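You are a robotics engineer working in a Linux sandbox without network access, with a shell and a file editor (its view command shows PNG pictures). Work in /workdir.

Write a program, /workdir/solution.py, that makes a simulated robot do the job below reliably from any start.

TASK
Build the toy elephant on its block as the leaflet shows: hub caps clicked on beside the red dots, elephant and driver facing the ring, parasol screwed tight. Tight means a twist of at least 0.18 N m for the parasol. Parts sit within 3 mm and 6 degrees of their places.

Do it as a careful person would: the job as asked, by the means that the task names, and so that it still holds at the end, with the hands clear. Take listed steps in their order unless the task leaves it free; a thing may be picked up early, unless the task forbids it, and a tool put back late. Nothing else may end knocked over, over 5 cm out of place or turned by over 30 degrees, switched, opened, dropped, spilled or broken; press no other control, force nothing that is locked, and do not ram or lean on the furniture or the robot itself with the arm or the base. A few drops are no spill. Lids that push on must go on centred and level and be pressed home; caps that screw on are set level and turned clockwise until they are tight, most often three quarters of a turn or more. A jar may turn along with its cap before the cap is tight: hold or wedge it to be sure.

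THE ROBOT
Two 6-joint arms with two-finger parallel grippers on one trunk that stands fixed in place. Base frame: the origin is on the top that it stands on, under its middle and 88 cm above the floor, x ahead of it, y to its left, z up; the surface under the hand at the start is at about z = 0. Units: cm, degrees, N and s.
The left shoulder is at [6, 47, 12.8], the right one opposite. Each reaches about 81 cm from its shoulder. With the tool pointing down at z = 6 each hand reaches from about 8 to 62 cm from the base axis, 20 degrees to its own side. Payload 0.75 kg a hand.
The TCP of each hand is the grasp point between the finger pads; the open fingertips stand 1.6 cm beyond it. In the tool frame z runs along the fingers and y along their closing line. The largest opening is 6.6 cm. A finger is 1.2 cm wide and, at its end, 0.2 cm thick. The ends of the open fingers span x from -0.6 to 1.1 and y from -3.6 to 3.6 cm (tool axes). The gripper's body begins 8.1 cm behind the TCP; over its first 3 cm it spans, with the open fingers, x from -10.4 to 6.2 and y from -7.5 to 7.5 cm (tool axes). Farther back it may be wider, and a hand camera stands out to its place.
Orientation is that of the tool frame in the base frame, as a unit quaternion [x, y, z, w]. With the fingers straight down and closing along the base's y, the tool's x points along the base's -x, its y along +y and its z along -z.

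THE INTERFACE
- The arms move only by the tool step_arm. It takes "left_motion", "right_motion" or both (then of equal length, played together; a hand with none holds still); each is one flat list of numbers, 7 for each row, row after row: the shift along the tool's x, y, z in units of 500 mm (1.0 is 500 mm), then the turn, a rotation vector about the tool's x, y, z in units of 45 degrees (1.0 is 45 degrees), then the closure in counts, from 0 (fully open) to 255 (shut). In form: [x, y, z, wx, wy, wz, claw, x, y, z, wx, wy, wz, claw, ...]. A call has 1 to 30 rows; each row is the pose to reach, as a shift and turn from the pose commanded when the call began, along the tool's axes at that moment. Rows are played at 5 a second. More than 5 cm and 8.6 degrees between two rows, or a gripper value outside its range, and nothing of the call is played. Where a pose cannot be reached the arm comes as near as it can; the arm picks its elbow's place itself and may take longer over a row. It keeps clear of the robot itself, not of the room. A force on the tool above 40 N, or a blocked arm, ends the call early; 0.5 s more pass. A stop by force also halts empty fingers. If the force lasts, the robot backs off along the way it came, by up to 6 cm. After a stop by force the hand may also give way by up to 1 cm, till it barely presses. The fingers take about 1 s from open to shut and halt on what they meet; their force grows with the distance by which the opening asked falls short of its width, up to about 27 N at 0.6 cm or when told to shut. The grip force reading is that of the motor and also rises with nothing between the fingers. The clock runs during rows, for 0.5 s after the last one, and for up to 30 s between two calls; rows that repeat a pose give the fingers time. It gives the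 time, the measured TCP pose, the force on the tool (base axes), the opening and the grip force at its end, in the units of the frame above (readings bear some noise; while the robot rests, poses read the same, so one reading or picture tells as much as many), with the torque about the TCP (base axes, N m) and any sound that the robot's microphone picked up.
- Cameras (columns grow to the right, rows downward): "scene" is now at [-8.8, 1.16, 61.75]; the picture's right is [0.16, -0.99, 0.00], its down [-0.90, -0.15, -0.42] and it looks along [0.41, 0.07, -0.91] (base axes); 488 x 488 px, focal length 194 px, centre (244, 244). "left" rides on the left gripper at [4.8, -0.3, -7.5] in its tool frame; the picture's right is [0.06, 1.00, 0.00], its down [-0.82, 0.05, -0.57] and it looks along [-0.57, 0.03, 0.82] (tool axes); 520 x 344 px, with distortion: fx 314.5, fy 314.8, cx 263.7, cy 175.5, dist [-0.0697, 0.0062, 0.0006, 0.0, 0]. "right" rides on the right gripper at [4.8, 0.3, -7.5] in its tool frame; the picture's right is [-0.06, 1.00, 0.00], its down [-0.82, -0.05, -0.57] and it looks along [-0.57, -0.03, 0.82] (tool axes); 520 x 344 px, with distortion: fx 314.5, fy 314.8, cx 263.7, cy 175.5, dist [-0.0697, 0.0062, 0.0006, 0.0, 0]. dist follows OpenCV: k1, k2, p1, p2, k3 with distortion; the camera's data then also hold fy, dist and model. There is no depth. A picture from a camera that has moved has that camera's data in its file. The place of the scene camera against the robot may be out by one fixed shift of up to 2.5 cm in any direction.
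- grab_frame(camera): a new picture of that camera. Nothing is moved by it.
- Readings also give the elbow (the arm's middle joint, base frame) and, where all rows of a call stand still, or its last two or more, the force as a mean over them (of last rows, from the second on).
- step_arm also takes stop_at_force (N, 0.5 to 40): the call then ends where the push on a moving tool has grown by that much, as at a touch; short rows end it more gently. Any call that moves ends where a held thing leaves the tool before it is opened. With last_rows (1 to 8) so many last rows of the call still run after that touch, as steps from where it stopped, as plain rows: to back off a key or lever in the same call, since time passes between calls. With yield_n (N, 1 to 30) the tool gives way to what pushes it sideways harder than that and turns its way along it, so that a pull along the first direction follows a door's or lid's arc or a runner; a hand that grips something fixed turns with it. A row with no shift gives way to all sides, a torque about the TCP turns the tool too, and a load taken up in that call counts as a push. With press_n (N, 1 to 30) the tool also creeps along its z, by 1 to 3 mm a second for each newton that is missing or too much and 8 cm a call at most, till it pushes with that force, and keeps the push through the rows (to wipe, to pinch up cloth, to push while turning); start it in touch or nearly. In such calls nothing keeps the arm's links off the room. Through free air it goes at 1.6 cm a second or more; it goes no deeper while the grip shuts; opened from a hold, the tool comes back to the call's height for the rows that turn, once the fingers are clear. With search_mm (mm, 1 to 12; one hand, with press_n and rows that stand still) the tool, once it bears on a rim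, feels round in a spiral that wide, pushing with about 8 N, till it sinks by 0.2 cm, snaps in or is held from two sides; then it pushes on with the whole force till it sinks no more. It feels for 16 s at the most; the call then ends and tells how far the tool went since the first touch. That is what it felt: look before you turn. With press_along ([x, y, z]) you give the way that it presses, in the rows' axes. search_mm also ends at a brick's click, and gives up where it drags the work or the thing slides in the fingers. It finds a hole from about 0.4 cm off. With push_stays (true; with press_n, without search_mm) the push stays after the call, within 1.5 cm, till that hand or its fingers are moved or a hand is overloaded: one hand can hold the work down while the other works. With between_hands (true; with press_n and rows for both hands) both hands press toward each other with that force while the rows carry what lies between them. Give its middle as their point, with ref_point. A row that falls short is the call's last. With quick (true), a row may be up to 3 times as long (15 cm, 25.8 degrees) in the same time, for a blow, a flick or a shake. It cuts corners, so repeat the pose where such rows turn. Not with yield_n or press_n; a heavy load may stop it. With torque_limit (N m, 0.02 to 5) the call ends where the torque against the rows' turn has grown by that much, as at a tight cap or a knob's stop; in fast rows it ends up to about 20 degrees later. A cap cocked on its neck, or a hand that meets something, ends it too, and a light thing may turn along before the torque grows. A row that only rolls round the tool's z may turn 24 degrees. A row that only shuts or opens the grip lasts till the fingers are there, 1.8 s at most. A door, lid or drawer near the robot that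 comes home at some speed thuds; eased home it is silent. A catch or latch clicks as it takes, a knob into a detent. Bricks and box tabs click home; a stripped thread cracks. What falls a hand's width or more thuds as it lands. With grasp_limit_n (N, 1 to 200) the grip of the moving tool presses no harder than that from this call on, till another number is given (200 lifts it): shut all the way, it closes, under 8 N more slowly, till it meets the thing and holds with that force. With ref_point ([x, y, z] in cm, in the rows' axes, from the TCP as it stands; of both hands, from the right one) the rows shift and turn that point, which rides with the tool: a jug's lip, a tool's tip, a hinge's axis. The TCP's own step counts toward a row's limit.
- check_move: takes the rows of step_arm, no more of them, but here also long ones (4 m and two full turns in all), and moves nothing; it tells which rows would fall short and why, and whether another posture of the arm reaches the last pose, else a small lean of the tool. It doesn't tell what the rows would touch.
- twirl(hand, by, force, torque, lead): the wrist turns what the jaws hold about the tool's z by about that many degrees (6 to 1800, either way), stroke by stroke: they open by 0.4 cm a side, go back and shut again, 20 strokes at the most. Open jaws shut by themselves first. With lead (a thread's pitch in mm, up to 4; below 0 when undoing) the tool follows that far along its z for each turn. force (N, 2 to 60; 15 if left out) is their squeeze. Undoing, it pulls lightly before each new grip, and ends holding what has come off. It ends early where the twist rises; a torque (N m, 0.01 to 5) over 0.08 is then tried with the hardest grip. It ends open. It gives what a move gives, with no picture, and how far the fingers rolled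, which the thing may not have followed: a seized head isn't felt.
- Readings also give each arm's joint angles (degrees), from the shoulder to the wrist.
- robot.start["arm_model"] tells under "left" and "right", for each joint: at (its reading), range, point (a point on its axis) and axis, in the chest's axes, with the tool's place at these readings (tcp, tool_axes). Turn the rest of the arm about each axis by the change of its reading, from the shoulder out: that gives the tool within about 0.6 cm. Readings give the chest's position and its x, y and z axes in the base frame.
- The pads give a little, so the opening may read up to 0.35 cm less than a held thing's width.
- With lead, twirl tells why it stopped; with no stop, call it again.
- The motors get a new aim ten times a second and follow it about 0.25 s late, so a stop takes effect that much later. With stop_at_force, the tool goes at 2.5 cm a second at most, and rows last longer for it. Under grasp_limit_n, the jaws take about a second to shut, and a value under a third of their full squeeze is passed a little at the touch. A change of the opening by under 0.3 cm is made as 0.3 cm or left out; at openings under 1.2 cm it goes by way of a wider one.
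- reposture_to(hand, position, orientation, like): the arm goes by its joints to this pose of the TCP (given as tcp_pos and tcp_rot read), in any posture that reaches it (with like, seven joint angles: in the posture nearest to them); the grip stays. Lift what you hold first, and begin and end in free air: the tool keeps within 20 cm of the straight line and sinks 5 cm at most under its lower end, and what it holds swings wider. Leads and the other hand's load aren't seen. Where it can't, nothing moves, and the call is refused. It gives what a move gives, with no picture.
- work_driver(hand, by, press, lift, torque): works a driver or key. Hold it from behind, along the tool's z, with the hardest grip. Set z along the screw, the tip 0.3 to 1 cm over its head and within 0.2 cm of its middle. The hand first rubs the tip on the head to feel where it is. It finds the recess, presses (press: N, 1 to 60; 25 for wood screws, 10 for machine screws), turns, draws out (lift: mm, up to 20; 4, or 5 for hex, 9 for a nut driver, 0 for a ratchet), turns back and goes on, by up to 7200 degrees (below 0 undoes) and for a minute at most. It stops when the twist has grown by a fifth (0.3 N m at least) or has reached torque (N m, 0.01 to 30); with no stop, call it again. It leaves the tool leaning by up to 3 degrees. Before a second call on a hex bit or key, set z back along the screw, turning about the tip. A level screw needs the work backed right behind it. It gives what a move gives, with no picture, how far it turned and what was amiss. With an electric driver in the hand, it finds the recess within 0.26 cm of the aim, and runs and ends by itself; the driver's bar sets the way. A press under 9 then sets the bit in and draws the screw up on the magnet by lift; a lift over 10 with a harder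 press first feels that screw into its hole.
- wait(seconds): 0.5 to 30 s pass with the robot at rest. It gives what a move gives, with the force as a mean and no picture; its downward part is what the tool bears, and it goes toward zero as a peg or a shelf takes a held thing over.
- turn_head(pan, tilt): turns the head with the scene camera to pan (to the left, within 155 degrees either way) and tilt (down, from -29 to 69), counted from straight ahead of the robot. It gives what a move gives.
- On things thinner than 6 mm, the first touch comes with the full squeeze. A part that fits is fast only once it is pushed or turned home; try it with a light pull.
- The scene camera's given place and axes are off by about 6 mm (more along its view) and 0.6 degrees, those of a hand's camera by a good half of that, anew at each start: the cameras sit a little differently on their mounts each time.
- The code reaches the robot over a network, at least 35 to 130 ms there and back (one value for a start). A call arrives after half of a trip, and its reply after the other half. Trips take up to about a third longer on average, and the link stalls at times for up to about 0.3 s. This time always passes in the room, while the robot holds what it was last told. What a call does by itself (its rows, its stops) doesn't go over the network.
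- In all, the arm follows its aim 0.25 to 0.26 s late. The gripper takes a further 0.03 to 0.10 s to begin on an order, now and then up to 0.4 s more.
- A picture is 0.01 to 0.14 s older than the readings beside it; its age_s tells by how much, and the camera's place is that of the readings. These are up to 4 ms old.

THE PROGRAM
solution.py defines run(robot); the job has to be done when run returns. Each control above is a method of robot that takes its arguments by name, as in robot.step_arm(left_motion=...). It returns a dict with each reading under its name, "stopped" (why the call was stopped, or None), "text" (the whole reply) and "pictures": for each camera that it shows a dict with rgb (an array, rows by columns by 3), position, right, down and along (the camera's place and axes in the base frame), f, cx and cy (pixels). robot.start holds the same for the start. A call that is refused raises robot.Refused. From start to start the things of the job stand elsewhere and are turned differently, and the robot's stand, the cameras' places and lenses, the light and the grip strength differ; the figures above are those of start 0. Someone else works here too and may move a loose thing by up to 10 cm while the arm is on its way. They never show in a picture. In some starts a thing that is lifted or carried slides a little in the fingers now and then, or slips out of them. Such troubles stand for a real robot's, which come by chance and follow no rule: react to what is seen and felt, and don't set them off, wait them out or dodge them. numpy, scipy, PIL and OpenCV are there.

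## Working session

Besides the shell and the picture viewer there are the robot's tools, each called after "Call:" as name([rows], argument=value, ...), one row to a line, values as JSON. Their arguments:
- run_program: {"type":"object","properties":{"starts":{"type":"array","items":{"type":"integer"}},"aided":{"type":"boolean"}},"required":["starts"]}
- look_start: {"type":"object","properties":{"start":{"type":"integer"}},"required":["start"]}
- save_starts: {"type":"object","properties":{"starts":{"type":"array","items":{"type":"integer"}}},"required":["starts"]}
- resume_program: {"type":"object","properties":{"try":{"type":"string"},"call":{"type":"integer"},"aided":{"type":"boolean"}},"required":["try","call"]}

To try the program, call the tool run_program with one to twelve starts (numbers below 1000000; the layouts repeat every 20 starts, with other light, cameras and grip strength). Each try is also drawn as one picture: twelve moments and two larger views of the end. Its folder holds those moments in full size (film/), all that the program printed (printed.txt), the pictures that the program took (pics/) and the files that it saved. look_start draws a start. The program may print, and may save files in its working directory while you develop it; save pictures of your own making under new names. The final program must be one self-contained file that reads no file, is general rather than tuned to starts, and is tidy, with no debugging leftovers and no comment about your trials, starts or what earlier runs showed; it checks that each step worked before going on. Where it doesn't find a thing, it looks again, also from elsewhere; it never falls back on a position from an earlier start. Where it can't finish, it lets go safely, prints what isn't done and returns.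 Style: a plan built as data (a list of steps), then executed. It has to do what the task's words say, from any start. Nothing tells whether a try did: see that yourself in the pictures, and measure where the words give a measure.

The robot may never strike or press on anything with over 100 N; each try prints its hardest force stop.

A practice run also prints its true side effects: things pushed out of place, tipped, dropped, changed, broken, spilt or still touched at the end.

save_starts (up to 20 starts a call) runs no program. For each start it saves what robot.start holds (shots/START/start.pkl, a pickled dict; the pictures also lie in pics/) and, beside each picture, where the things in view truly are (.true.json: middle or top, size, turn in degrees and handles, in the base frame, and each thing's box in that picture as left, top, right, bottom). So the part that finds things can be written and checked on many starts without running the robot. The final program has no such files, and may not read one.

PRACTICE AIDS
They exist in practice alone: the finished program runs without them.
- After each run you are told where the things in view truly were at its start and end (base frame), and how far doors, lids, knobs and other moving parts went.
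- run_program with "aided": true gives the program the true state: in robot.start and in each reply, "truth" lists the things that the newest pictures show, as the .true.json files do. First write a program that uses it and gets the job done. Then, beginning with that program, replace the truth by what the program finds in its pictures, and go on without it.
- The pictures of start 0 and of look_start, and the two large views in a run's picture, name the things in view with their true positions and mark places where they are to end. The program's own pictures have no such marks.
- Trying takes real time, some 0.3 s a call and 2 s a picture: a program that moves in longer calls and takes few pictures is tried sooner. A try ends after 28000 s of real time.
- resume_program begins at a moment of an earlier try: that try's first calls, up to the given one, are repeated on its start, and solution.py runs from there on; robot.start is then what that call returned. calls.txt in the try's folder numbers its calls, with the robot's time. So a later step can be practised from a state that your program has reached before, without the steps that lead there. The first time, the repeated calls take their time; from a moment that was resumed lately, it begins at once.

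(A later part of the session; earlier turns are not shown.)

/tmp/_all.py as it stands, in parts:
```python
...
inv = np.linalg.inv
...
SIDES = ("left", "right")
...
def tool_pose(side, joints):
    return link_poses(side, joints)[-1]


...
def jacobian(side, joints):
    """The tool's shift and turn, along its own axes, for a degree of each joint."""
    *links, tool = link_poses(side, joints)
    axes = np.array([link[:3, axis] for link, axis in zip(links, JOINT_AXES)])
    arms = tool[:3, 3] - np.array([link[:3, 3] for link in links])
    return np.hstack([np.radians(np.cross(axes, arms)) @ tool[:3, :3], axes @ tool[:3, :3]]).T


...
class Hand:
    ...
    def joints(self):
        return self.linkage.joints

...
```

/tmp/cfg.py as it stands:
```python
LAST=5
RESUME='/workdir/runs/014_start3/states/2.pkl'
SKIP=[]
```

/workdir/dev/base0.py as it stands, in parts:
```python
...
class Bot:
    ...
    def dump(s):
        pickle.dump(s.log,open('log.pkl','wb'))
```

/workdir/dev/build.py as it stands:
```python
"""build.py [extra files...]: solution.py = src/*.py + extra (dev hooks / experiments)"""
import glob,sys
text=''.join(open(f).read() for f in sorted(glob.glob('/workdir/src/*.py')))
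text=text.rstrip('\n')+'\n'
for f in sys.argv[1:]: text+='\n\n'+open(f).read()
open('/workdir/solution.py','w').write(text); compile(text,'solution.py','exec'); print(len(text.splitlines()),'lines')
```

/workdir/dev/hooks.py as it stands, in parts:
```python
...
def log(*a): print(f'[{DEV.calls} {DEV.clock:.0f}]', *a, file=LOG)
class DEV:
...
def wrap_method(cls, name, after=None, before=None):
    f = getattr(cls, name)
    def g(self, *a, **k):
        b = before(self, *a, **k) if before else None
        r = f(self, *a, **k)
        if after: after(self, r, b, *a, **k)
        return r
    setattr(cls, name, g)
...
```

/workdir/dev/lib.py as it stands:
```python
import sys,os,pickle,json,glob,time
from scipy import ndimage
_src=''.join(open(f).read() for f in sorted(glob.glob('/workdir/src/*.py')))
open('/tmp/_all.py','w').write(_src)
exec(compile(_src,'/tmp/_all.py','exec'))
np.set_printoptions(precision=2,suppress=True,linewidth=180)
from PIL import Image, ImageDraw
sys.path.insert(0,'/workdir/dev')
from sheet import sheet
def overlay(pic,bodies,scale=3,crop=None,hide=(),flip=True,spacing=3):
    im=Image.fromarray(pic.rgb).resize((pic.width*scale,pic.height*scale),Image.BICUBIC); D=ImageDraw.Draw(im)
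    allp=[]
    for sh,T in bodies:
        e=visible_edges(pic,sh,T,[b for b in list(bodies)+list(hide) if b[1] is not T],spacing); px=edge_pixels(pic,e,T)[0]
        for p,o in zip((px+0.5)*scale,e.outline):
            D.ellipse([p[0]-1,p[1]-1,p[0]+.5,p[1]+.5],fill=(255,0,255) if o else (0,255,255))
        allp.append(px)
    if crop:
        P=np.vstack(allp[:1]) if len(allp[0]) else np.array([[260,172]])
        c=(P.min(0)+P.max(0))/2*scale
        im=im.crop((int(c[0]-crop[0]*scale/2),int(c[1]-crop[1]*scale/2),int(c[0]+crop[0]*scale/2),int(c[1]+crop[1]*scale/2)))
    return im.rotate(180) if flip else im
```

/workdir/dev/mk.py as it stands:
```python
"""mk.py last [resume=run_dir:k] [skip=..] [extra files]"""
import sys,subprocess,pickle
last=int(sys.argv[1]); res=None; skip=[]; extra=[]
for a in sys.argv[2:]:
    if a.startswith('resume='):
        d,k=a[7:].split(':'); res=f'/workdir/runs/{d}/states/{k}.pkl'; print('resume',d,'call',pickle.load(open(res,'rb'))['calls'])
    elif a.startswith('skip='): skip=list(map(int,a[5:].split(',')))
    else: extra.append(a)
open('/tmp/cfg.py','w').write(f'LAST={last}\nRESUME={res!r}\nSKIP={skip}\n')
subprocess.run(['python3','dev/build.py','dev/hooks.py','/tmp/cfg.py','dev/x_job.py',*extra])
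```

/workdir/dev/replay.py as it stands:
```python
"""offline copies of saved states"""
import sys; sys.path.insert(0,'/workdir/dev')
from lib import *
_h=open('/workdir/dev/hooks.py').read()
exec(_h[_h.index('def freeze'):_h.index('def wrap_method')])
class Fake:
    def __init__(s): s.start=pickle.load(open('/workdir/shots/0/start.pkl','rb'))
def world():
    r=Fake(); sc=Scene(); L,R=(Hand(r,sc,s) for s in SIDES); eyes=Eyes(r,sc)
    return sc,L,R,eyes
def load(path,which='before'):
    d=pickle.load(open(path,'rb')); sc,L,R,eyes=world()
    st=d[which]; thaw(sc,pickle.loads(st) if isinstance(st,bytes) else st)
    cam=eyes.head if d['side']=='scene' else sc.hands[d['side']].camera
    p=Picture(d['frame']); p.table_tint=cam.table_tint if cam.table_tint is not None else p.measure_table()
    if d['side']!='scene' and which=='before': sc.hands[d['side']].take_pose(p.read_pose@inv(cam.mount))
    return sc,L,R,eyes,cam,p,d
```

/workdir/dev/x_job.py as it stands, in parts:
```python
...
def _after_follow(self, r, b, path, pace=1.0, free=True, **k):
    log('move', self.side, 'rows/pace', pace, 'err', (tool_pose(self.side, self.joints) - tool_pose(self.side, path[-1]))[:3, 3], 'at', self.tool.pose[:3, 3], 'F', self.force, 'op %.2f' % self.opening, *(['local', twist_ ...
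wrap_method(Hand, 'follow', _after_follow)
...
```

```bash
cd /workdir && cat > dev/lg.sh <<'E'
#!/bin/bash
# lg.sh run from to : the log, with the look lines cut to the parts that matter
awk -v a=${2:-0} -v b=${3:-99999} '{n=substr($1,2)+0; if (substr($1,1,1)=="[" && n>=a && n<=b) print}' /workdir/runs/$1/log.txt | python3 -c "
import sys,re
keep=sys.argv[1].split(',') if len(sys.argv)>1 and sys.argv[1] else None
for l in sys.stdin:
    l=re.sub(r' +',' ',l.rstrip()).replace('[ ','[').replace('rows/pace ','').replace('right','R').replace('left','L').replace('front_','f').replace('rear_','r')
    if ' look ' in l:
        w=l.split(); l=' '.join(w[:4]+[x for x in w[4:-2] if not x.endswith('?') and (x.endswith('!') or keep is None or any(k in x for k in keep))])
    print(l[:210])
" "$4"
E
chmod +x dev/lg.sh; dev/lg.sh 016_start3 123 230 wheel,cap,axle
```

```text
[123 239] grip R 0.00 -> 4.72 21.8
[124 239] look R fwheel:0.55/421 faxle:0.73/44 rwheel:0.48/120
[125 241] move R 0.25 err [-0.01 0.02 -0.17] at [19.18 -10.09 4.79] F [1. 1.5 -3.7] op 4.72
[126 241] look R fwheel:0.57/506 faxle:0.79/48 rwheel:0.56/175
[126 241] held [0.03 -0.01 0.98 0.43 -70.16 -0.23]
[127 244] move R 0.25 err [-0.05 -0.14 -0.22] at [19.17 -10.19 5.57] F [0.5 0.8 -3.1] op 4.72
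[128 244] look R fwheel:0.56/516 faxle:0.77/44 rwheel:0.53/230
[128 244] held [0.04 -0.01 0.98 0.46 -70.07 -0.25]
[129 246] move R 0.25 err [0. 0.08 -0.11] at [19.27 -10.08 6.46] F [-0.9 0.2 -3.5] op 4.72
[130 246] look R fwheel:0.55/515 faxle:0.57/28 rwheel:0.57/298
[130 246] held [0.04 -0.01 0.98 0.45 -69.99 -0.28]
[131 249] move R 0.25 err [-0.05 0.03 -0. ] at [19.27 -9.99 7.44] F [1.7 4. -1.9] op 4.72
[132 249] look R fwheel:0.58/515 rwheel:0.58/306
[132 249] held [0.03 -0.01 0.98 0.5 -69.94 -0.35]
[133 252] move R 0.75 err [0.08 -0.13 -0.08] at [28.25 -4.1 6.81] F [1.8 3.2 0.2] op 4.72
[134 252] look R faxle:0.60/76 raxle:0.62/30 fwheel:0.49/515
[134 252] tip [-1.24 0.55 3.02] sd [0.04 0.04 0.04] rot [-0.14 -0.24 0.01]
[135 255] move R 0.3 err [0.09 0.05 0.02] at [28.27 -3.8 5.42] F [1.6 3.7 -0.1] op 4.72
[136 255] look R faxle:0.60/90 raxle:0.65/33 fwheel:0.53/517
[136 255] tip [0.05 0.09 2.68] sd [0.04 0.02 0.03] rot [0.17 0.03 0.02]
[137 257] move R 0.15 err [-0.18 -0.02 -0.21] at [28.01 -3.37 5.18] F [1.8 3.3 -1. ] op 4.72
[138 259] move R 0.15 err [-0.05 0.07 0. ] at [28.14 -3.28 5.39] F [2.9 6.7 0.9] op 4.72
[139 259] look R faxle:0.67/87 raxle:0.71/35 fwheel:0.51/517
[139 259] tip [0.04 0.01 2.18] sd [0.03 0.02 0.03] rot [0.13 -0.3 0.17]
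[140 261] move R 0.12 err [-0.01 0.03 -0.06] at [28.18 -2.42 5.29] F [-4.9 -14.4 -2.3] op 4.72
[141 261] look R faxle:0.65/92 raxle:0.70/38 fwheel:0.53/517
[141 261] tip [0.06 0.01 1.26] sd [0.03 0.02 0.03] rot [-0.01 -0.32 -0.09]
[142 264] move R 0.12 err [-0.04 -0.39 -0.16] at [28.17 -1.38 5.14] F [-6.8 -17.6 5.2] op 4.72
[143 264] look R faxle:0.56/119 raxle:0.69/40 fwheel:0.46/506
[143 264] tip [0.19 -0.01 0.23] sd [0.03 0.02 0.03] rot [0.73 -1.04 -0.43]
[145 267] grip R 5.92 -> 5.9 0.0
[146 270] move R 0.25 err [-0.04 0.04 -0.21] at [26.78 -2.55 8.49] F [4.3 11.9 1.7] op 5.90
[147 270] look R faxle:0.54/98 raxle:0.55/31 fwheel:0.56/348
[147 270] tip [0.18 -0.08 0.21] sd [0.05 0.02 0.04] rot [2.35 1.34 -0.54]
[147 270] STATE 3
[147 270] PICK rear wheel R cost 1.9 lean 70 z [-0.11 0.33 -0.94]
[148 275] move R 1.0 err [0.09 0.16 0.26] at [13.41 -13.56 8.06] F [3.1 4.5 1.1] op 5.90
[149 277] grip R 6.60 -> 6.61 0.0
[150 277] look R rwheel:0.58/292
[151 279] move R 0.3 err [-0.01 -0.04 0.17] at [13.08 -13.21 6.28] F [-2.4 -3.4 -3.4] op 6.61
[152 279] look R rwheel:0.56/332
[153 281] grip R 6.60 -> 6.61 0.0
[154 284] move R 0.2 err [-0.07 -0.05 -0.01] at [12.77 -12.5 4.03] F [-0.6 -3.5 -3.7] op 6.61
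[155 284] look R rwheel:0.59/414
[156 285] grip R 0.00 -> 4.72 21.8
[157 285] look R rwheel:0.56/418
[158 288] move R 0.25 err [-0.01 -0.12 0.09] at [12.85 -12.51 5.13] F [0.5 0.6 -1.3] op 4.72
[159 288] look R rwheel:0.57/507
[159 288] held [0.02 -0.01 1.07 -0.03 -70.58 0.36]
[160 290] move R 0.25 err [0.05 0.02 0.1 ] at [12.98 -12.42 6.22] F [-1.2 -3.2 -2.8] op 4.72
[161 290] look R rwheel:0.59/510
[161 290] held [0.02 -0. 1.06 -0.01 -70.42 0.25]
[162 293] move R 0.25 err [-0.03 0.02 0. ] at [12.99 -12.36 7.19] F [1. 1.9 -0.5] op 4.72
[163 293] look R rwheel:0.61/510
[163 293] held [0.02 -0. 1.06 -0.15 -70.41 0.32]
[164 295] move R 0.25 err [-0.01 -0.05 -0.08] at [13.05 -12.35 8.09] F [1.6 4.1 -0.3] op 4.72
[165 295] look R rwheel:0.63/510
[165 295] held [0.02 -0.01 1.06 -0.17 -70.39 0.31]
[166 300] move R 0.75 err [0.02 -0.07 -0.39] at [37.69 -4.32 6.28] F [-6. -4.1 -0.9] op 4.70
[167 300] look R raxle:0.68/77 rwheel:0.50/503 fwheel:0.58/248
[167 300] tip [-0.76 -0.31 2.93] sd [0.04 0.04 0.05] rot [0.16 -2.26 0.46]
[168 302] move R 0.3 err [-0.02 0.01 0.03] at [37.77 -4.21 5.46] F [-7.4 -7.2 -0.7] op 4.70
[169 302] look R raxle:0.70/87 rwheel:0.55/501 fwheel:0.59/240
[169 302] tip [0. 0.01 2.73] sd [0.03 0.02 0.04] rot [-0.1 -0.13 0.06]
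[170 305] move R 0.15 err [0.03 -0.12 -0.29] at [37.83 -3.84 5.15] F [-1.9 -2.4 -0.8] op 4.70
[171 307] move R 0.15 err [-0.02 -0.08 -0.16] at [37.78 -3.79 5.28] F [-6.4 -6.4 -3.2] op 4.70
[172 309] move R 0.15 err [0.12 -0. -0. ] at [37.92 -3.72 5.44] F [5.9 6.4 1.6] op 4.70
[173 311] move R 0.15 err [0.06 -0.12 -0.15] at [37.86 -3.84 5.29] F [4.3 4.3 0.1] op 4.70
[174 311] look R raxle:0.71/90 rwheel:0.56/503 fwheel:0.59/263
[174 311] tip [0.15 0.14 2.35] sd [0.03 0.02 0.04] rot [-0.2 -0.01 0.01]
[175 313] move R 0.12 err [0.15 -0.17 -0.13] at [37.95 -2.98 5.31] F [-15.6 -15.1 -2.2] op 4.70
[176 313] look R raxle:0.71/90 rwheel:0.59/503 fwheel:0.60/288
[176 313] tip [0.16 0.25 1.46] sd [0.03 0.02 0.04] rot [-0.25 -0.34 -0.19]
[177 316] move R 0.12 err [-0.02 -0.27 -0.2 ] at [37.79 -1.59 5.25] F [-16. -17.9 -0.9] op 4.70
[178 316] look R raxle:0.24/120! rwheel:0.49/481 fwheel:0.56/258
[178 316] tip [0.22 0.12 0.08] sd [0.03 0.02 0.04] rot [0.03 -0.52 0.24]
[180 319] grip R 5.90 -> 5.89 0.0
[181 322] move R 0.25 err [0.05 -0.12 -0.87] at [39.12 -3.12 7.94] F [8.3 7.6 -1.4] op 5.89
[182 322] look R raxle:0.25/97! rwheel:0.67/324 fwheel:0.61/293
[182 322] tip [1.71 0.57 0.17] sd [0.06 0.02 0.06] rot [-0.04 0.78 0.95]
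[182 322] STATE 4
[182 322] PICK front cap R cost 4.3 lean 70 z [-0.12 0.33 -0.94]
[183 326] move R 1.0 err [0.05 -0.1 0.38] at [21.81 -17.06 8.31] F [-1.9 -3.2 -0.5] op 5.89
[184 328] grip R 6.60 -> 6.59 0.1
[185 328] look R fcap:0.60/97 rcap:0.63/101
[186 330] move R 0.3 err [-0.04 0.04 0.17] at [21.5 -16.35 6.45] F [-0.3 -0.7 -4.3] op 6.59
[187 330] look R fcap:0.60/112 rcap:0.62/116
[188 332] grip R 6.60 -> 6.59 0.1
[189 335] move R 0.2 err [0.02 -0.02 0.04] at [21.31 -15.7 4.26] F [-0.1 0.3 -2.7] op 6.59
[190 335] look R fcap:0.61/133 rcap:0.62/56
[191 337] grip R 0.00 -> 1.51 22.4
[192 337] look R fcap:0.57/125 rcap:0.54/128
[193 339] move R 0.25 err [0.03 -0.06 0.1 ] at [21.34 -15.69 5.4 ] F [-3.6 -4.4 -3.5] op 1.51
[194 339] look R fcap:0.57/123 rcap:0.59/127
[194 339] held [-0.27 0. 1.41 0.44 110.42 -0.11]
[195 342] move R 0.25 err [0.05 -0.05 0.09] at [21.43 -15.7 6.48] F [-2. -3.5 -3.9] op 1.51
[196 342] look R fcap:0.62/124 rcap:0.61/122
[196 342] held [-0.26 0. 1.4 0.51 110.38 -0.13]
[197 344] move R 0.25 err [0.02 -0.07 0.11] at [21.49 -15.69 7.54] F [0.8 0.7 -4.6] op 1.51
[198 344] look R fcap:0.65/125 rcap:0.61/112
[198 344] held [-0.26 0.01 1.39 0.77 110.48 -0.02]
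[199 346] move R 0.25 err [-0.07 -0.04 0.05] at [21.43 -15.69 8.56] F [-1.9 -2.7 -4.2] op 1.51
[200 346] look R fcap:0.58/123 rcap:0.61/109
[200 346] held [-0.26 0.01 1.4 0.54 110.49 -0.45]
[201 350] move R 0.75 err [0. 0.27 0.07] at [28.35 -3.6 7.26] F [0.6 -2.1 -1.4] op 1.51
[202 350] look R faxle:0.60/75 fwheel:0.50/115 rwheel:0.65/293 fcap:0.60/123
[202 350] tip [-1.45 0.63 1.59] sd [0.04 0.03 0.04] rot [-0.26 0.07 -0.07]
[203 352] move R 0.3 err [0.01 0.09 -0.02] at [28.32 -3.68 5.66] F [-2.2 -4.2 -1.3] op 1.51
[204 352] look R faxle:0.66/84 raxle:0.23/26! fwheel:0.41/138 rwheel:0.65/313 fcap:0.60/123
[204 352] tip [0.07 0.05 1.57] sd [0.04 0.02 0.04] rot [0.15 -0.21 0.1 ]
[205 354] move R 0.15 err [-0.03 -0.08 -0.11] at [28.28 -3.36 5.56] F [0.4 -0.8 1. ] op 1.51
[206 356] move R 0.15 err [0.01 -0.03 -0.05] at [28.33 -3.31 5.61] F [0.9 3.9 0.5] op 1.51
[207 356] look R faxle:0.65/80 raxle:0.22/27! fwheel:0.38/128! rwheel:0.64/317 fcap:0.53/124
[207 356] tip [0.07 -0. 1.19] sd [0.04 0.02 0.04] rot [0.01 -0.16 -0. ]
[208 359] move R 0.12 err [0.01 -0.04 -0.04] at [28.34 -2.41 5.6 ] F [-5.9 -14.3 -0.5] op 1.51
[209 359] look R faxle:0.53/85 raxle:0.18/28! fwheel:0.37/112! rwheel:0.64/323 fcap:0.57/126
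[209 359] tip [0.08 0.02 0.33] sd [0.03 0.02 0.04] rot [0.01 -0.13 0.03]
[210 361] move R 0.12 err [0. -0.33 -0.09] at [28.35 -2.23 5.54] F [-6.7 -19.5 0.4] op 1.51
[211 361] look R faxle:0.52/85 raxle:0.23/31! fwheel:0.37/119! rwheel:0.64/322 fcap:0.62/125
[211 361] tip [0.13 -0.04 0.2 ] sd [0.04 0.02 0.04] rot [-0.24 -0.51 0.07]
[213 365] grip R 6.60 -> 6.61 0.0
[214 368] move R 0.25 err [-0.03 0.02 -0.52] at [27.61 -3.53 8.74] F [0.5 4. -1.3] op 6.61
[215 368] look R faxle:0.44/72 raxle:0.20/35! fwheel:0.59/253 rwheel:0.64/266 fcap:0.34/86!
[215 368] tip [0.09 -0.06 0.27] sd [0.09 0.08 0.09] rot [-0.37 -0.29 -0.11]
[215 368] STATE 5
```

```bash
cd /workdir && cat >> dev/x_job.py <<'E'
DEV.trace = open('trace.pkl', 'wb')
def _after_play(self, r, b, aims, **k):
    pickle.dump(dict(call=DEV.calls, side=self.side, done=r, aim=np.array(self.aim), last=np.array(aims[-1]), first=np.array(aims[0]), n=len(aims), q=self.joints.copy(), F=self.force, M=np.array(self.reply[self.side + '_torque']), held=self.held and self.held.name, lag=self.lag.copy()), DEV.trace); DEV.trace.flush()
wrap_method(Hand, 'play', _after_play)
E
python3 dev/mk.py 11 skip=0,1,2,3,4,5
```

```text
1985 lines
```

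Call:
run_program(starts=[2,4,11])

```text
start 2: the program ran to its end; ended at 171 s after 89 calls; force stops 0; side effects: te saddle is still touched; picture: runs/017_start2/film.png
truly, at the start (base frame, cm): wheeled axle middle [33.1, 16.6, 3.0], turned 92.0 degrees; spoked wheel middle [21.9, -22.0, 3.0], turned 34.0 degrees; wheeled axle middle [39.9, 16.9, 3.0], turned 92.0 degrees; spoked wheel middle [27.5, -18.2, 3.0], turned 34.0 degrees; brass elephant middle [53.9, 28.6, 5.0], turned -76.0 degrees; red saddle middle [17.3, 5.2, 1.7], turned 25.0 degrees; round seat middle [19.2, 35.9, 1.0], turned 179.0 degrees; elephant driver middle [40.2, -12.8, 2.0], turned 145.0 degrees; red hub cap middle [31.0, -23.4, 3.0], turned 34.0 degrees; parasol middle [41.8, -27.7, 4.4], turned -101.0 degrees; toy cart middle [36.8, -2.0, 4.7], turned -90.0 degrees; wheel rack middle [26.5, -22.5, 1.2], turned -56.0 degrees; parasol block middle [41.8, -27.7, 1.0], turned -101.0 degrees; axle rest middle [36.4, 16.9, 1.6], turned -88.0 degrees; toy elephant leaflet middle [63.7, -9.0, 13.3], turned -88.0 degrees
truly, at the end (base frame, cm): wheeled axle middle [33.1, 16.6, 3.0], turned 92.0 degrees; spoked wheel middle [21.9, -22.0, 3.0], turned 34.0 degrees; wheeled axle middle [39.9, 16.9, 3.0], turned 92.0 degrees; spoked wheel middle [27.5, -18.2, 3.0], turned 34.0 degrees; brass elephant middle [35.6, -2.0, 10.0], turned -90.0 degrees; red saddle middle [17.2, 4.9, 4.8], turned 24.0 degrees; round seat middle [19.2, 35.9, 1.0], turned 179.0 degrees; elephant driver middle [40.2, -12.8, 2.0], turned 145.0 degrees; parasol middle [41.8, -27.7, 4.4], turned -101.0 degrees; toy cart middle [36.8, -2.0, 4.7], turned -90.0 degrees; axle rest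 middle [36.4, 16.9, 1.6], turned -88.0 degrees; wheel rack middle [26.5, -22.5, 1.2], turned -56.0 degrees; parasol block middle [41.8, -27.7, 1.0], turned -101.0 degrees
elephant [0.08 0.02 0.57] call 73
    turned = self.best_turn(hand, self.seat_pose(step, NEARLY), self.way_out(step))
  File "solution.py", line 1675, in best_turn
    raise Trouble(f"the {hand.side} hand cannot bring the {thing.name} there in this grip")
<run_path>.Trouble: the right hand cannot bring the saddle there in this grip

start 4: the program ran to its end; ended at 185 s after 86 calls; force stops 0; side effects: none; picture: runs/017_start4/film.png
truly, at the start (base frame, cm): wheeled axle middle [27.8, 19.1, 3.0], turned 91.0 degrees; spoked wheel middle [24.4, -18.5, 3.0], turned 25.0 degrees; wheeled axle middle [34.6, 19.2, 3.0], turned 91.0 degrees; spoked wheel middle [30.5, -15.6, 3.0], turned 25.0 degrees; brass elephant middle [47.4, 15.0, 5.0], turned 158.0 degrees; red saddle middle [24.0, 1.3, 1.7], turned 126.0 degrees; round seat middle [11.3, 12.3, 1.0], turned 105.0 degrees; elephant driver middle [48.0, -13.8, 2.0], turned 49.0 degrees; red hub cap middle [33.2, -21.2, 3.0], turned 25.0 degrees; parasol middle [54.6, -34.5, 2.4], turned -137.0 degrees; axle rest middle [31.2, 19.3, 1.6], turned -89.0 degrees; toy cart middle [36.8, -2.0, 4.7], turned -90.0 degrees; wheel rack middle [28.8, -19.7, 1.2], turned -65.0 degrees; parasol block middle [46.6, -27.0, 1.0], turned -90.0 degrees; toy elephant leaflet middle [65.0, -0.1, 13.3], turned -90.0 degrees
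truly, at the end (base frame, cm): wheeled axle middle [27.8, 19.1, 3.0], turned 91.0 degrees; spoked wheel middle [24.4, -18.5, 3.0], turned 25.0 degrees; wheeled axle middle [34.6, 19.2, 3.0], turned 91.0 degrees; spoked wheel middle [30.5, -15.6, 3.0], turned 25.0 degrees; brass elephant middle [35.5, -2.0, 10.0], turned -90.0 degrees; red saddle middle [24.0, 1.3, 1.7], turned 126.0 degrees; round seat middle [11.3, 12.3, 1.0], turned 105.0 degrees; elephant driver middle [48.0, -13.8, 2.0], turned 49.0 degrees; red hub cap middle [33.2, -21.2, 3.0], turned 25.0 degrees; parasol middle [54.6, -34.5, 2.4], turned -137.0 degrees; toy cart middle [36.8, -2.0, 4.7], turned -90.0 degrees; parasol block middle [46.6, -27.0, 1.0], turned -90.0 degrees; wheel rack middle [28.8, -19.7, 1.2], turned -65.0 degrees; toy elephant leaflet middle [65.0, -0.1, 13.3], turned -90.0 degrees; axle rest middle [31.2, 19.3, 1.6], turned -89.0 degrees
elephant [0.13 0.01 0.3 ] call 86
 line 1806, in fetch
    self.relay(part, place_costs, unless=hold.cost - 5)
    ~~~~~~~~~~^^^^^^^^^^^^^^^^^^^^^^^^^^^^^^^^^^^^^^^^^
  File "solution.py", line 1797, in relay
    raise Trouble(f"no hand finds a way to move the {part.name}")
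<run_path>.Trouble: no hand finds a way to move the saddle

start 11: the program ran to its end; ended at 392 s after 210 calls; force stops 0; side effects: none; picture: runs/017_start11/film.png
truly, at the start (base frame, cm): wheeled axle middle [13.2, 13.0, 3.0], turned 114.0 degrees; spoked wheel middle [9.7, -15.3, 3.0], turned 27.0 degrees; wheeled axle middle [19.5, 15.8, 3.0], turned 114.0 degrees; spoked wheel middle [15.8, -12.2, 3.0], turned 27.0 degrees; brass elephant middle [29.5, 13.9, 5.0], turned -2.0 degrees; red saddle middle [15.5, 33.6, 1.7], turned -12.0 degrees; round seat middle [41.6, 22.2, 1.0], turned -170.0 degrees; elephant driver middle [32.8, -16.2, 2.0], turned 78.0 degrees; red hub cap middle [12.6, -20.8, 3.0], turned 27.0 degrees; red hub cap middle [18.7, -17.7, 3.0], turned 27.0 degrees; parasol middle [21.7, -37.9, 2.4], turned -23.0 degrees; toy elephant leaflet middle [47.8, -6.1, 13.3], turned -88.0 degrees; toy cart middle [21.8, -2.0, 4.7], turned -90.0 degrees; parasol block middle [31.6, -27.0, 1.0], turned -90.0 degrees; axle rest middle [16.3, 14.6, 1.6], turned -66.0 degrees; wheel rack middle [14.2, -16.4, 1.2], turned -63.0 degrees
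truly, at the end (base frame, cm): wheeled axle middle [13.2, 13.0, 3.0], turned 114.0 degrees; spoked wheel middle [9.7, -15.3, 3.0], turned 27.0 degrees; wheeled axle middle [19.5, 15.8, 3.0], turned 114.0 degrees; spoked wheel middle [15.8, -12.2, 3.0], turned 27.0 degrees; brass elephant middle [20.6, -2.1, 10.0], turned -90.0 degrees; red saddle middle [23.0, -2.1, 12.0], turned -89.0 degrees; round seat middle [23.0, -2.0, 14.8], turned -152.0 degrees; elephant driver middle [17.7, -2.1, 16.1], turned -89.0 degrees; red hub cap middle [12.6, -20.8, 3.0], turned 27.0 degrees; red hub cap middle [18.7, -17.7, 3.0], turned 27.0 degrees; parasol middle [23.1, -2.0, 18.3], turned 2.0 degrees; toy cart middle [21.8, -2.0, 4.7], turned -90.0 degrees; axle rest middle [16.3, 14.6, 1.6], turned -66.0 degrees; toy elephant leaflet middle [47.8, -6.1, 13.3], turned -88.0 degrees; wheel rack middle [14.2, -16.4, 1.2], turned -63.0 degrees; parasol block middle [31.6, -27.0, 1.0], turned -90.0 degrees
elephant [-0.    0.1   2.24] call 52
saddle [0.   0.09 0.74] call 91
seat [0.16 0.14 0.92] call 127
driver [0.07 0.04 1.1 ] call 164
parasol [0.48 0.08 0.15] call 210
```

```bash
cd /workdir && dev/lg.sh 017_start11 20 230 eleph,saddle,seat,driver,parasol | grep -v " look " | sed 's/ sd \[[^]]*\]//' | awk '/PICK|tip|REPLY|TROUBLE|grip . 0.00/ || /move . 0.1/' | cut -c1-130
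```

```text
[27 72] grip L 0.00 -> 4.9 32.8
[31 81] tip [0.29 0.04 2.52] rot [0.33 -3.76 0.05]
[36 90] tip [0.11 -0.05 1.06] rot [0.01 -0.29 -0.07]
[38 97] tip [0.11 -0.01 1. ] rot [0.02 -0.47 -0.07]
[39 97] tip [0.24 -0.02 1.15] rot [-0.23 -1.01 0.27]
[40 99] move L 0.15 err [0. 0.1 -0.04] at [22.97 -2.06 12.61] F [-7.2 16.5 -7.9] op 4.90
[41 101] move L 0.15 err [0.07 0.04 -0.05] at [23.04 -2.12 12.6 ] F [2.8 -7. -0.4] op 4.90
[42 103] move L 0.15 err [0.1 -0.09 -0.11] at [23.07 -2.25 12.55] F [1.6 -2.7 -2.7] op 4.90
[43 105] move L 0.15 err [-0.03 -0.01 -0.1 ] at [22.94 -2.17 12.55] F [1.5 -5.9 -0.7] op 4.90
[44 105] tip [0.02 -0.04 0.75] rot [-0.08 -0.11 0.05]
[45 105] tip [0.05 -0.03 0.78] rot [-0.06 -0.42 0.09]
[46 108] move L 0.12 err [0.13 -0.03 0.07] at [23.12 -2.19 11.82] F [2.6 -6.1 7.3] op 4.90
[47 108] tip [0.09 -0.05 -0.01] rot [-0.22 0.11 0.04]
[48 108] tip [0.09 -0.05 0. ] rot [-0.17 0.18 -0.01]
[52 114] tip [-0.1 0.02 -0. ] rot [-0.12 2.22 0.26]
[52 114] PICK saddle L cost 6.3 lean -10 z [0.04 0.17 -0.98]
[63 138] grip L 0.00 -> 5.5 32.9
[67 147] tip [-0.18 -0.01 3.59] rot [0.39 0.5 0.04]
[72 156] tip [0.05 0.03 2.15] rot [0.31 0.19 0.05]
[74 162] tip [0.03 0.04 2.15] rot [0.19 0.29 0.08]
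[75 162] tip [0.07 0.07 2.15] rot [-0.17 1.25 -0.16]
[76 165] move L 0.15 err [-0.06 0.06 -0.13] at [23.28 -2.17 14.53] F [-1.9 6.1 -4.1] op 5.50
[77 167] move L 0.15 err [-0.05 0.09 0.07] at [23.29 -2.14 14.73] F [-5. 14.3 -5.6] op 5.50
[78 169] move L 0.15 err [-0.05 0.08 0.04] at [23.29 -2.15 14.7 ] F [-1.2 2.8 -1.1] op 5.50
[79 171] move L 0.15 err [0. -0.05 0.02] at [23.34 -2.28 14.69] F [2.7 -6.9 1.2] op 5.50
[80 171] tip [0.03 -0.09 1.87] rot [-0.22 -0.02 0.02]
[81 171] tip [0.04 -0.08 1.87] rot [-0.34 0.32 0.05]
[82 173] move L 0.12 err [0.04 -0.04 0.07] at [23.34 -2.27 13.84] F [1.2 -2.4 0.5] op 5.50
[83 173] tip [0.06 -0.07 1.01] rot [-0.11 -0.08 0.03]
[84 173] tip [0.06 -0.07 1.02] rot [-0.18 0.14 0.07]
[85 176] move L 0.12 err [0.08 -0.03 0.2 ] at [23.33 -2.24 12.91] F [1.5 -2.8 3.9] op 5.50
[86 176] tip [0.07 -0.04 0.09] rot [-0.05 -0.15 0.2 ]
[87 176] tip [0.07 -0.04 0.08] rot [-0.09 -0.02 0.13]
[91 182] tip [0.08 -0.05 0. ] rot [0.02 -0.73 0.1 ]
[91 182] PICK seat L cost 0.0 lean -10 z [-0.13 -0.11 -0.98]
[102 210] grip L 0.00 -> 3.9 32.4
[106 218] tip [-0.04 0.25 3.8 ] rot [0.21 0.23 -0.11]
[108 221] tip [0.07 0.03 2.05] rot [0.2 -0.01 0.04]
[110 227] tip [0.04 0.05 2.22] rot [0.28 0.05 0.04]
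[111 227] tip [0.03 0.04 2.19] rot [0.28 0.09 0.03]
[112 230] move L 0.15 err [0.03 -0.06 -0.32] at [23.21 -2.37 17.74] F [4.6 -10. 1.9] op 3.90
[113 232] move L 0.15 err [-0.03 -0.02 -0.11] at [23.15 -2.33 17.95] F [-1.7 2.9 -4. ] op 3.90
[114 234] move L 0.15 err [0.07 -0.03 -0.1 ] at [23.25 -2.34 17.97] F [7.1 -14.6 4.4] op 3.90
[115 236] move L 0.15 err [-0.03 -0.02 -0. ] at [23.15 -2.33 18.07] F [-1.4 2.3 -4. ] op 3.90
[116 236] tip [0.05 0.05 1.66] rot [0.07 -0.03 0.12]
[117 236] tip [0.04 0.05 1.65] rot [0.09 -0.02 0.11]
[118 238] move L 0.12 err [-0.01 -0.01 -0. ] at [23.16 -2.32 17.17] F [8.6 -21.8 4.4] op 3.90
[119 238] tip [0.03 0.03 0.77] rot [-0.08 -0.18 -0.27]
[120 238] tip [0.03 0.02 0.75] rot [-0.07 -0.15 -0.28]
[121 241] move L 0.12 err [0.01 -0. 0.21] at [23.19 -2.3 16.55] F [0.6 0.8 5.2] op 3.90
[122 241] tip [0.06 0.02 0.13] rot [-0.02 -0.12 -0.07]
[123 241] tip [0.06 0.02 0.11] rot [-0.02 -0.08 -0.1 ]
[127 248] tip [0.1 0.1 0.16] rot [0.5 -0.78 -0.03]
[127 248] PICK driver R cost 2.1 lean 10 z [0.17 -0.04 -0.98]
[137 268] grip R 0.00 -> 1.57 32.8
[142 283] tip [-0.01 0.05 3.14] rot [0.68 0.81 -0.37]
[145 287] tip [0.02 0.07 1.44] rot [-0.08 0.2 0.32]
[147 294] tip [0.01 0.07 1.45] rot [-0.06 0.27 0.35]
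[148 294] tip [0.02 0.07 1.45] rot [-0.04 0.31 0.36]
[149 296] move R 0.15 err [-0.01 0.11 -0.06] at [18.85 -2.11 16.92] F [1.8 8.7 3.2] op 1.57
[150 298] move R 0.15 err [-0.01 0.04 -0.26] at [18.84 -2.18 16.72] F [4.7 13.2 4.4] op 1.57
[151 300] move R 0.15 err [-0.01 -0. -0.16] at [18.84 -2.22 16.82] F [-0.4 -3.3 -2.2] op 1.57
[152 302] move R 0.15 err [0.04 0.05 -0.17] at [18.89 -2.17 16.81] F [0.9 1.3 -2.4] op 1.57
[153 302] tip [0.06 0.09 0.84] rot [0.07 0.07 -0.09]
[154 302] tip [0.05 0.08 0.85] rot [0.08 0.08 -0.08]
[155 305] move R 0.12 err [0. 0.01 -0.02] at [18.85 -2.21 16.06] F [6.3 17.4 7.1] op 1.57
[156 305] tip [-0.02 0.01 0.06] rot [0.05 0.38 0.23]
[157 305] tip [-0.01 0. 0.06] rot [0.05 0.39 0.25]
[158 307] move R 0.12 err [-0.03 -0.01 0.23] at [18.82 -2.23 16.07] F [4.5 10. 3.9] op 1.57
[159 307] tip [-0.04 0.01 0.07] rot [0.12 0.26 0.38]
[160 307] tip [-0.03 0.01 0.07] rot [0.1 0.25 0.35]
[164 313] tip [-0.04 -0.02 0.07] rot [-0.01 1.08 0.21]
[164 313] PICK parasol R cost 1.8 lean 30 z [-0.86 0.2 -0.47]
[175 340] grip R 0.00 -> 4.6 33.2
[180 354] tip [-0.06 -0.34 3.04] rot [-0.81 0. 0.49]
[185 362] tip [0.1 0.11 1.68] rot [0.01 -0.18 -0.18]
[187 368] tip [0.06 0.04 1.64] rot [-0.06 -0.1 -0.19]
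[188 368] tip [0.06 0.04 1.65] rot [-0.01 -0.01 -0.18]
[189 370] move R 0.15 err [-0.03 0.01 -0.16] at [23.79 -2.44 21.29] F [7. 10.1 4.1] op 4.60
[190 372] move R 0.15 err [-0. 0.05 -0.17] at [23.82 -2.4 21.28] F [10.3 14.3 6.2] op 4.60
[191 374] move R 0.15 err [0.04 -0.07 0.07] at [23.85 -2.52 21.51] F [2.6 4.3 -0.3] op 4.60
[192 376] move R 0.15 err [0.01 -0.05 0.06] at [23.83 -2.5 21.51] F [-2.8 -3.6 -3.3] op 4.60
[193 376] tip [0.05 -0.03 1.35] rot [-0.02 -0.04 0.07]
[194 376] tip [0.04 -0.03 1.36] rot [-0.03 0.04 0.08]
[195 379] move R 0.12 err [-0.02 -0.08 0.41] at [23.79 -2.54 20.95] F [12.4 19.1 9. ] op 4.60
[196 379] tip [0.07 -0.03 0.77] rot [0.48 -0.61 0.11]
[197 379] tip [0.07 -0.03 0.79] rot [0.46 -0.56 0.16]
[198 381] move R 0.15 err [-0.02 -0.05 0.04] at [23.81 -2.5 21.5 ] F [-4. -6.5 -4.7] op 4.60
[199 381] tip [0.02 -0.02 1.33] rot [-0. 0.04 -0.1 ]
[200 381] tip [0.01 -0.02 1.34] rot [-0.05 0.08 -0.09]
[201 384] move R 0.12 err [0.03 -0.1 0.16] at [23.85 -2.57 20.72] F [12.9 18.6 7. ] op 4.60
[202 384] tip [0.12 -0.01 0.52] rot [0.06 -0.53 -0.21]
[203 384] tip [0.13 -0. 0.54] rot [0.03 -0.5 -0.06]
[204 386] move R 0.12 err [0.06 -0.04 0.68] at [23.88 -2.61 20.69] F [9.3 11.5 18.3] op 4.60
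[205 386] tip [0.06 0.03 0.51] rot [0.44 0.09 -0.69]
[206 386] tip [0.08 0.04 0.53] rot [0.38 0.01 -0.61]
[210 392] tip [0.07 0.04 0.48] rot [0.14 -0.06 -0.54]
```

```bash
cd /workdir && python3 dev/show.py 017_start11 $(grep -B1 " tip " runs/017_start11/log.txt | grep look | awk '{print substr($1,2)}' | awk 'NR%9==5' | head -6 | paste -sd,) none 1; python3 -c "
from PIL import Image
a=Image.open('/tmp/a.png'); print(a.size)"
```

```text
(2080, 688)
```

```bash
cd /workdir && cat > dev/stiff.py <<'E'
exec(open('/workdir/dev/replay.py').read())
def trace(f):
    out=[]; fh=open(f,'rb')
    try:
        while 1: out.append(pickle.load(fh))
    except EOFError: return out
if __name__=='__main__':
  for f in sorted(glob.glob('/workdir/runs/%s/trace.pkl'%sys.argv[1])):
    for side in SIDES:
        D=[d for d in trace(f) if d['side']==side and d['done']]
        if len(D)<12: continue
        E=np.array([d['aim']-d['q'] for d in D]); T=[]
        for d in D:
            R=tool_pose(side,d['q'])[:3,:3]; J=jacobian(side,d['q'])
            T.append(-(np.degrees(J[:3]).T@(R.T@d['F'])/100+J[3:].T@(R.T@d['M'])))
        T=np.array(T); s=''
        for k in range(6):
            A=np.c_[E[:,k],np.ones(len(E))]; c=np.linalg.lstsq(A,T[:,k],rcond=None)[0]
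            s+=' | %.2f %+.2f r%.2f (e%.2f)'%(*c,np.std(T[:,k]-A@c),E[:,k].std())
        print(f.split('/')[-2],side[0],len(D),s)
E
python3 dev/stiff.py '017*'
```

```text
017_start11 l 66  | 0.64 +0.04 r0.29 (e0.08) | 1.01 +0.68 r1.32 (e0.48) | 2.17 +0.71 r2.25 (e0.18) | 0.23 +0.01 r0.13 (e0.11) | 4.53 +0.04 r1.14 (e0.17) | 0.01 -0.00 r0.03 (e0.13)
017_start11 r 52  | 1.72 +0.26 r0.78 (e0.07) | 0.04 +0.24 r1.35 (e0.47) | 5.84 +2.24 r2.00 (e0.24) | 0.08 -0.05 r0.28 (e0.14) | 0.30 +0.65 r1.51 (e0.18) | 0.10 +0.00 r0.03 (e0.20)
017_start2 l 39  | 0.68 +0.07 r0.88 (e0.09) | 1.07 +0.47 r2.20 (e0.76) | 2.00 +0.39 r3.16 (e0.36) | 1.17 -0.06 r0.25 (e0.16) | -0.79 +0.24 r2.23 (e0.28) | 0.01 -0.00 r0.03 (e0.18)
017_start2 r 14  | 1.66 +0.26 r0.47 (e0.16) | 0.80 +0.71 r0.88 (e0.44) | 1.12 +0.37 r1.71 (e0.22) | -0.07 +0.02 r0.18 (e0.20) | 0.69 +0.19 r0.72 (e0.21) | 0.02 +0.00 r0.03 (e0.24)
017_start4 l 36  | 0.44 -0.15 r0.84 (e0.12) | 0.78 -0.44 r2.32 (e0.64) | 0.82 -1.26 r3.62 (e0.27) | 1.41 -0.01 r0.19 (e0.17) | 3.85 -0.53 r2.32 (e0.24) | 0.03 -0.00 r0.03 (e0.17)
```

```bash
cd /workdir && cat > /tmp/t.py <<'E'
__name__='x'
exec(open('/workdir/dev/stiff.py').read())
for f in sorted(glob.glob('/workdir/runs/017*/trace.pkl')):
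  for side in SIDES:
    D=[d for d in trace(f) if d['side']==side and d['done']]
    if len(D)<30: continue
    for mode in ('full','pinv3'):
        A=[];B=[];A2=[];B2=[]
        for d in D:
            R=tool_pose(side,d['q'])[:3,:3]; J=jacobian(side,d['q']); Jv=R@np.degrees(J[:3])/100; Jw=R@J[3:]
            G=inv(np.vstack([Jv,Jw]).T) if mode=='full' else np.vstack([np.linalg.pinv(Jv.T),np.zeros((3,6))])
            e=d['aim']-d['q']; M=-np.c_[G*e,G[:,1:3]]
            A.append(M[:3]);B.append(d['F']);A2.append(M[3:]);B2.append(d['M'])
        A=np.vstack(A);B=np.concatenate(B); c=np.linalg.lstsq(A,B,rcond=None)[0]
        print(f.split('/')[-2],side[0],mode,c,'res %.2f of %.2f'%(np.std(B-A@c),B.std()))
    print('   |M|',np.std([d['M'] for d in D],0), 'F',np.std([d['F'] for d in D],0))
D=[d for d in trace('/workdir/runs/017_start11/trace.pkl') if 106<=d['call']<=121]
for d in D: print(d['call'],d['aim']-d['q'],d['F'],d['M'])
E
python3 /tmp/t.py
```

```text
017_start11 l full [ 0.13  0.82  2.05  4.32 -5.83  0.02 -0.18  0.26] res 4.12 of 4.89
017_start11 l pinv3 [-0.06  1.81  6.29 -0.02  9.53 -0.    1.81  2.42] res 4.05 of 4.89
   |M| [0.18 0.14 0.04] F [3.37 6.93 3.37]
017_start11 r full [ 0.2   2.15  3.55  1.53 -3.76  1.23  1.74  0.99] res 4.03 of 5.79
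017_start11 r pinv3 [ 0.96  1.56 13.18 -3.07  9.61  0.    1.38  4.53] res 4.42 of 5.79
   |M| [0.2  0.15 0.09] F [4.69 7.4  4.58]
017_start2 l full [ -0.4    0.93   1.59 -23.5   -3.78   0.55   0.64   0.59] res 6.80 of 7.57
017_start2 l pinv3 [ 3.07  2.09  6.67  8.69  4.5  -0.    1.42  3.19] res 6.93 of 7.57
   |M| [0.24 0.18 0.09] F [ 5.46 10.72  4.54]
017_start4 l full [ -3.94   1.83   1.75 -58.12  -7.87   4.33   2.24   0.42] res 5.96 of 8.42
017_start4 l pinv3 [ 0.97  2.94 11.69  7.19 14.2  -0.    2.39  3.59] res 6.64 of 8.42
   |M| [0.23 0.18 0.07] F [ 6.34 11.53  4.45]
107 [-0.01 -1.46 -0.45 -0.15 -0.03 -0.06] [-2.   3.6 -4.6] [-0.19 -0.16  0.  ]
109 [ 0.14 -0.9  -0.24  0.05 -0.1   0.22] [0.1 0.6 1.7] [-0.09  0.17  0.05]
112 [-0.05 -1.63 -0.6   0.    0.23  0.1 ] [  4.6 -10.    1.9] [-0.01  0.06 -0.02]
113 [ 0.04 -1.51 -0.54 -0.12  0.09 -0.1 ] [-1.7  2.9 -4. ] [-0.1  -0.15  0.04]
114 [-0.06 -1.55 -0.51 -0.13  0.18 -0.04] [  7.1 -14.6   4.4] [ 0.21  0.18 -0.02]
115 [ 0.   -1.44 -0.55 -0.03  0.12  0.13] [-1.4  2.3 -4. ] [-0.16 -0.18  0.07]
118 [-0.11 -2.33 -0.57 -0.08  0.34 -0.05] [  8.6 -21.8   4.4] [ 0.26  0.01 -0.03]
121 [-0.01 -0.42  0.03 -0.3  -0.26 -0.23] [0.6 0.8 5.2] [ 0.09 -0.07 -0.01]
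```

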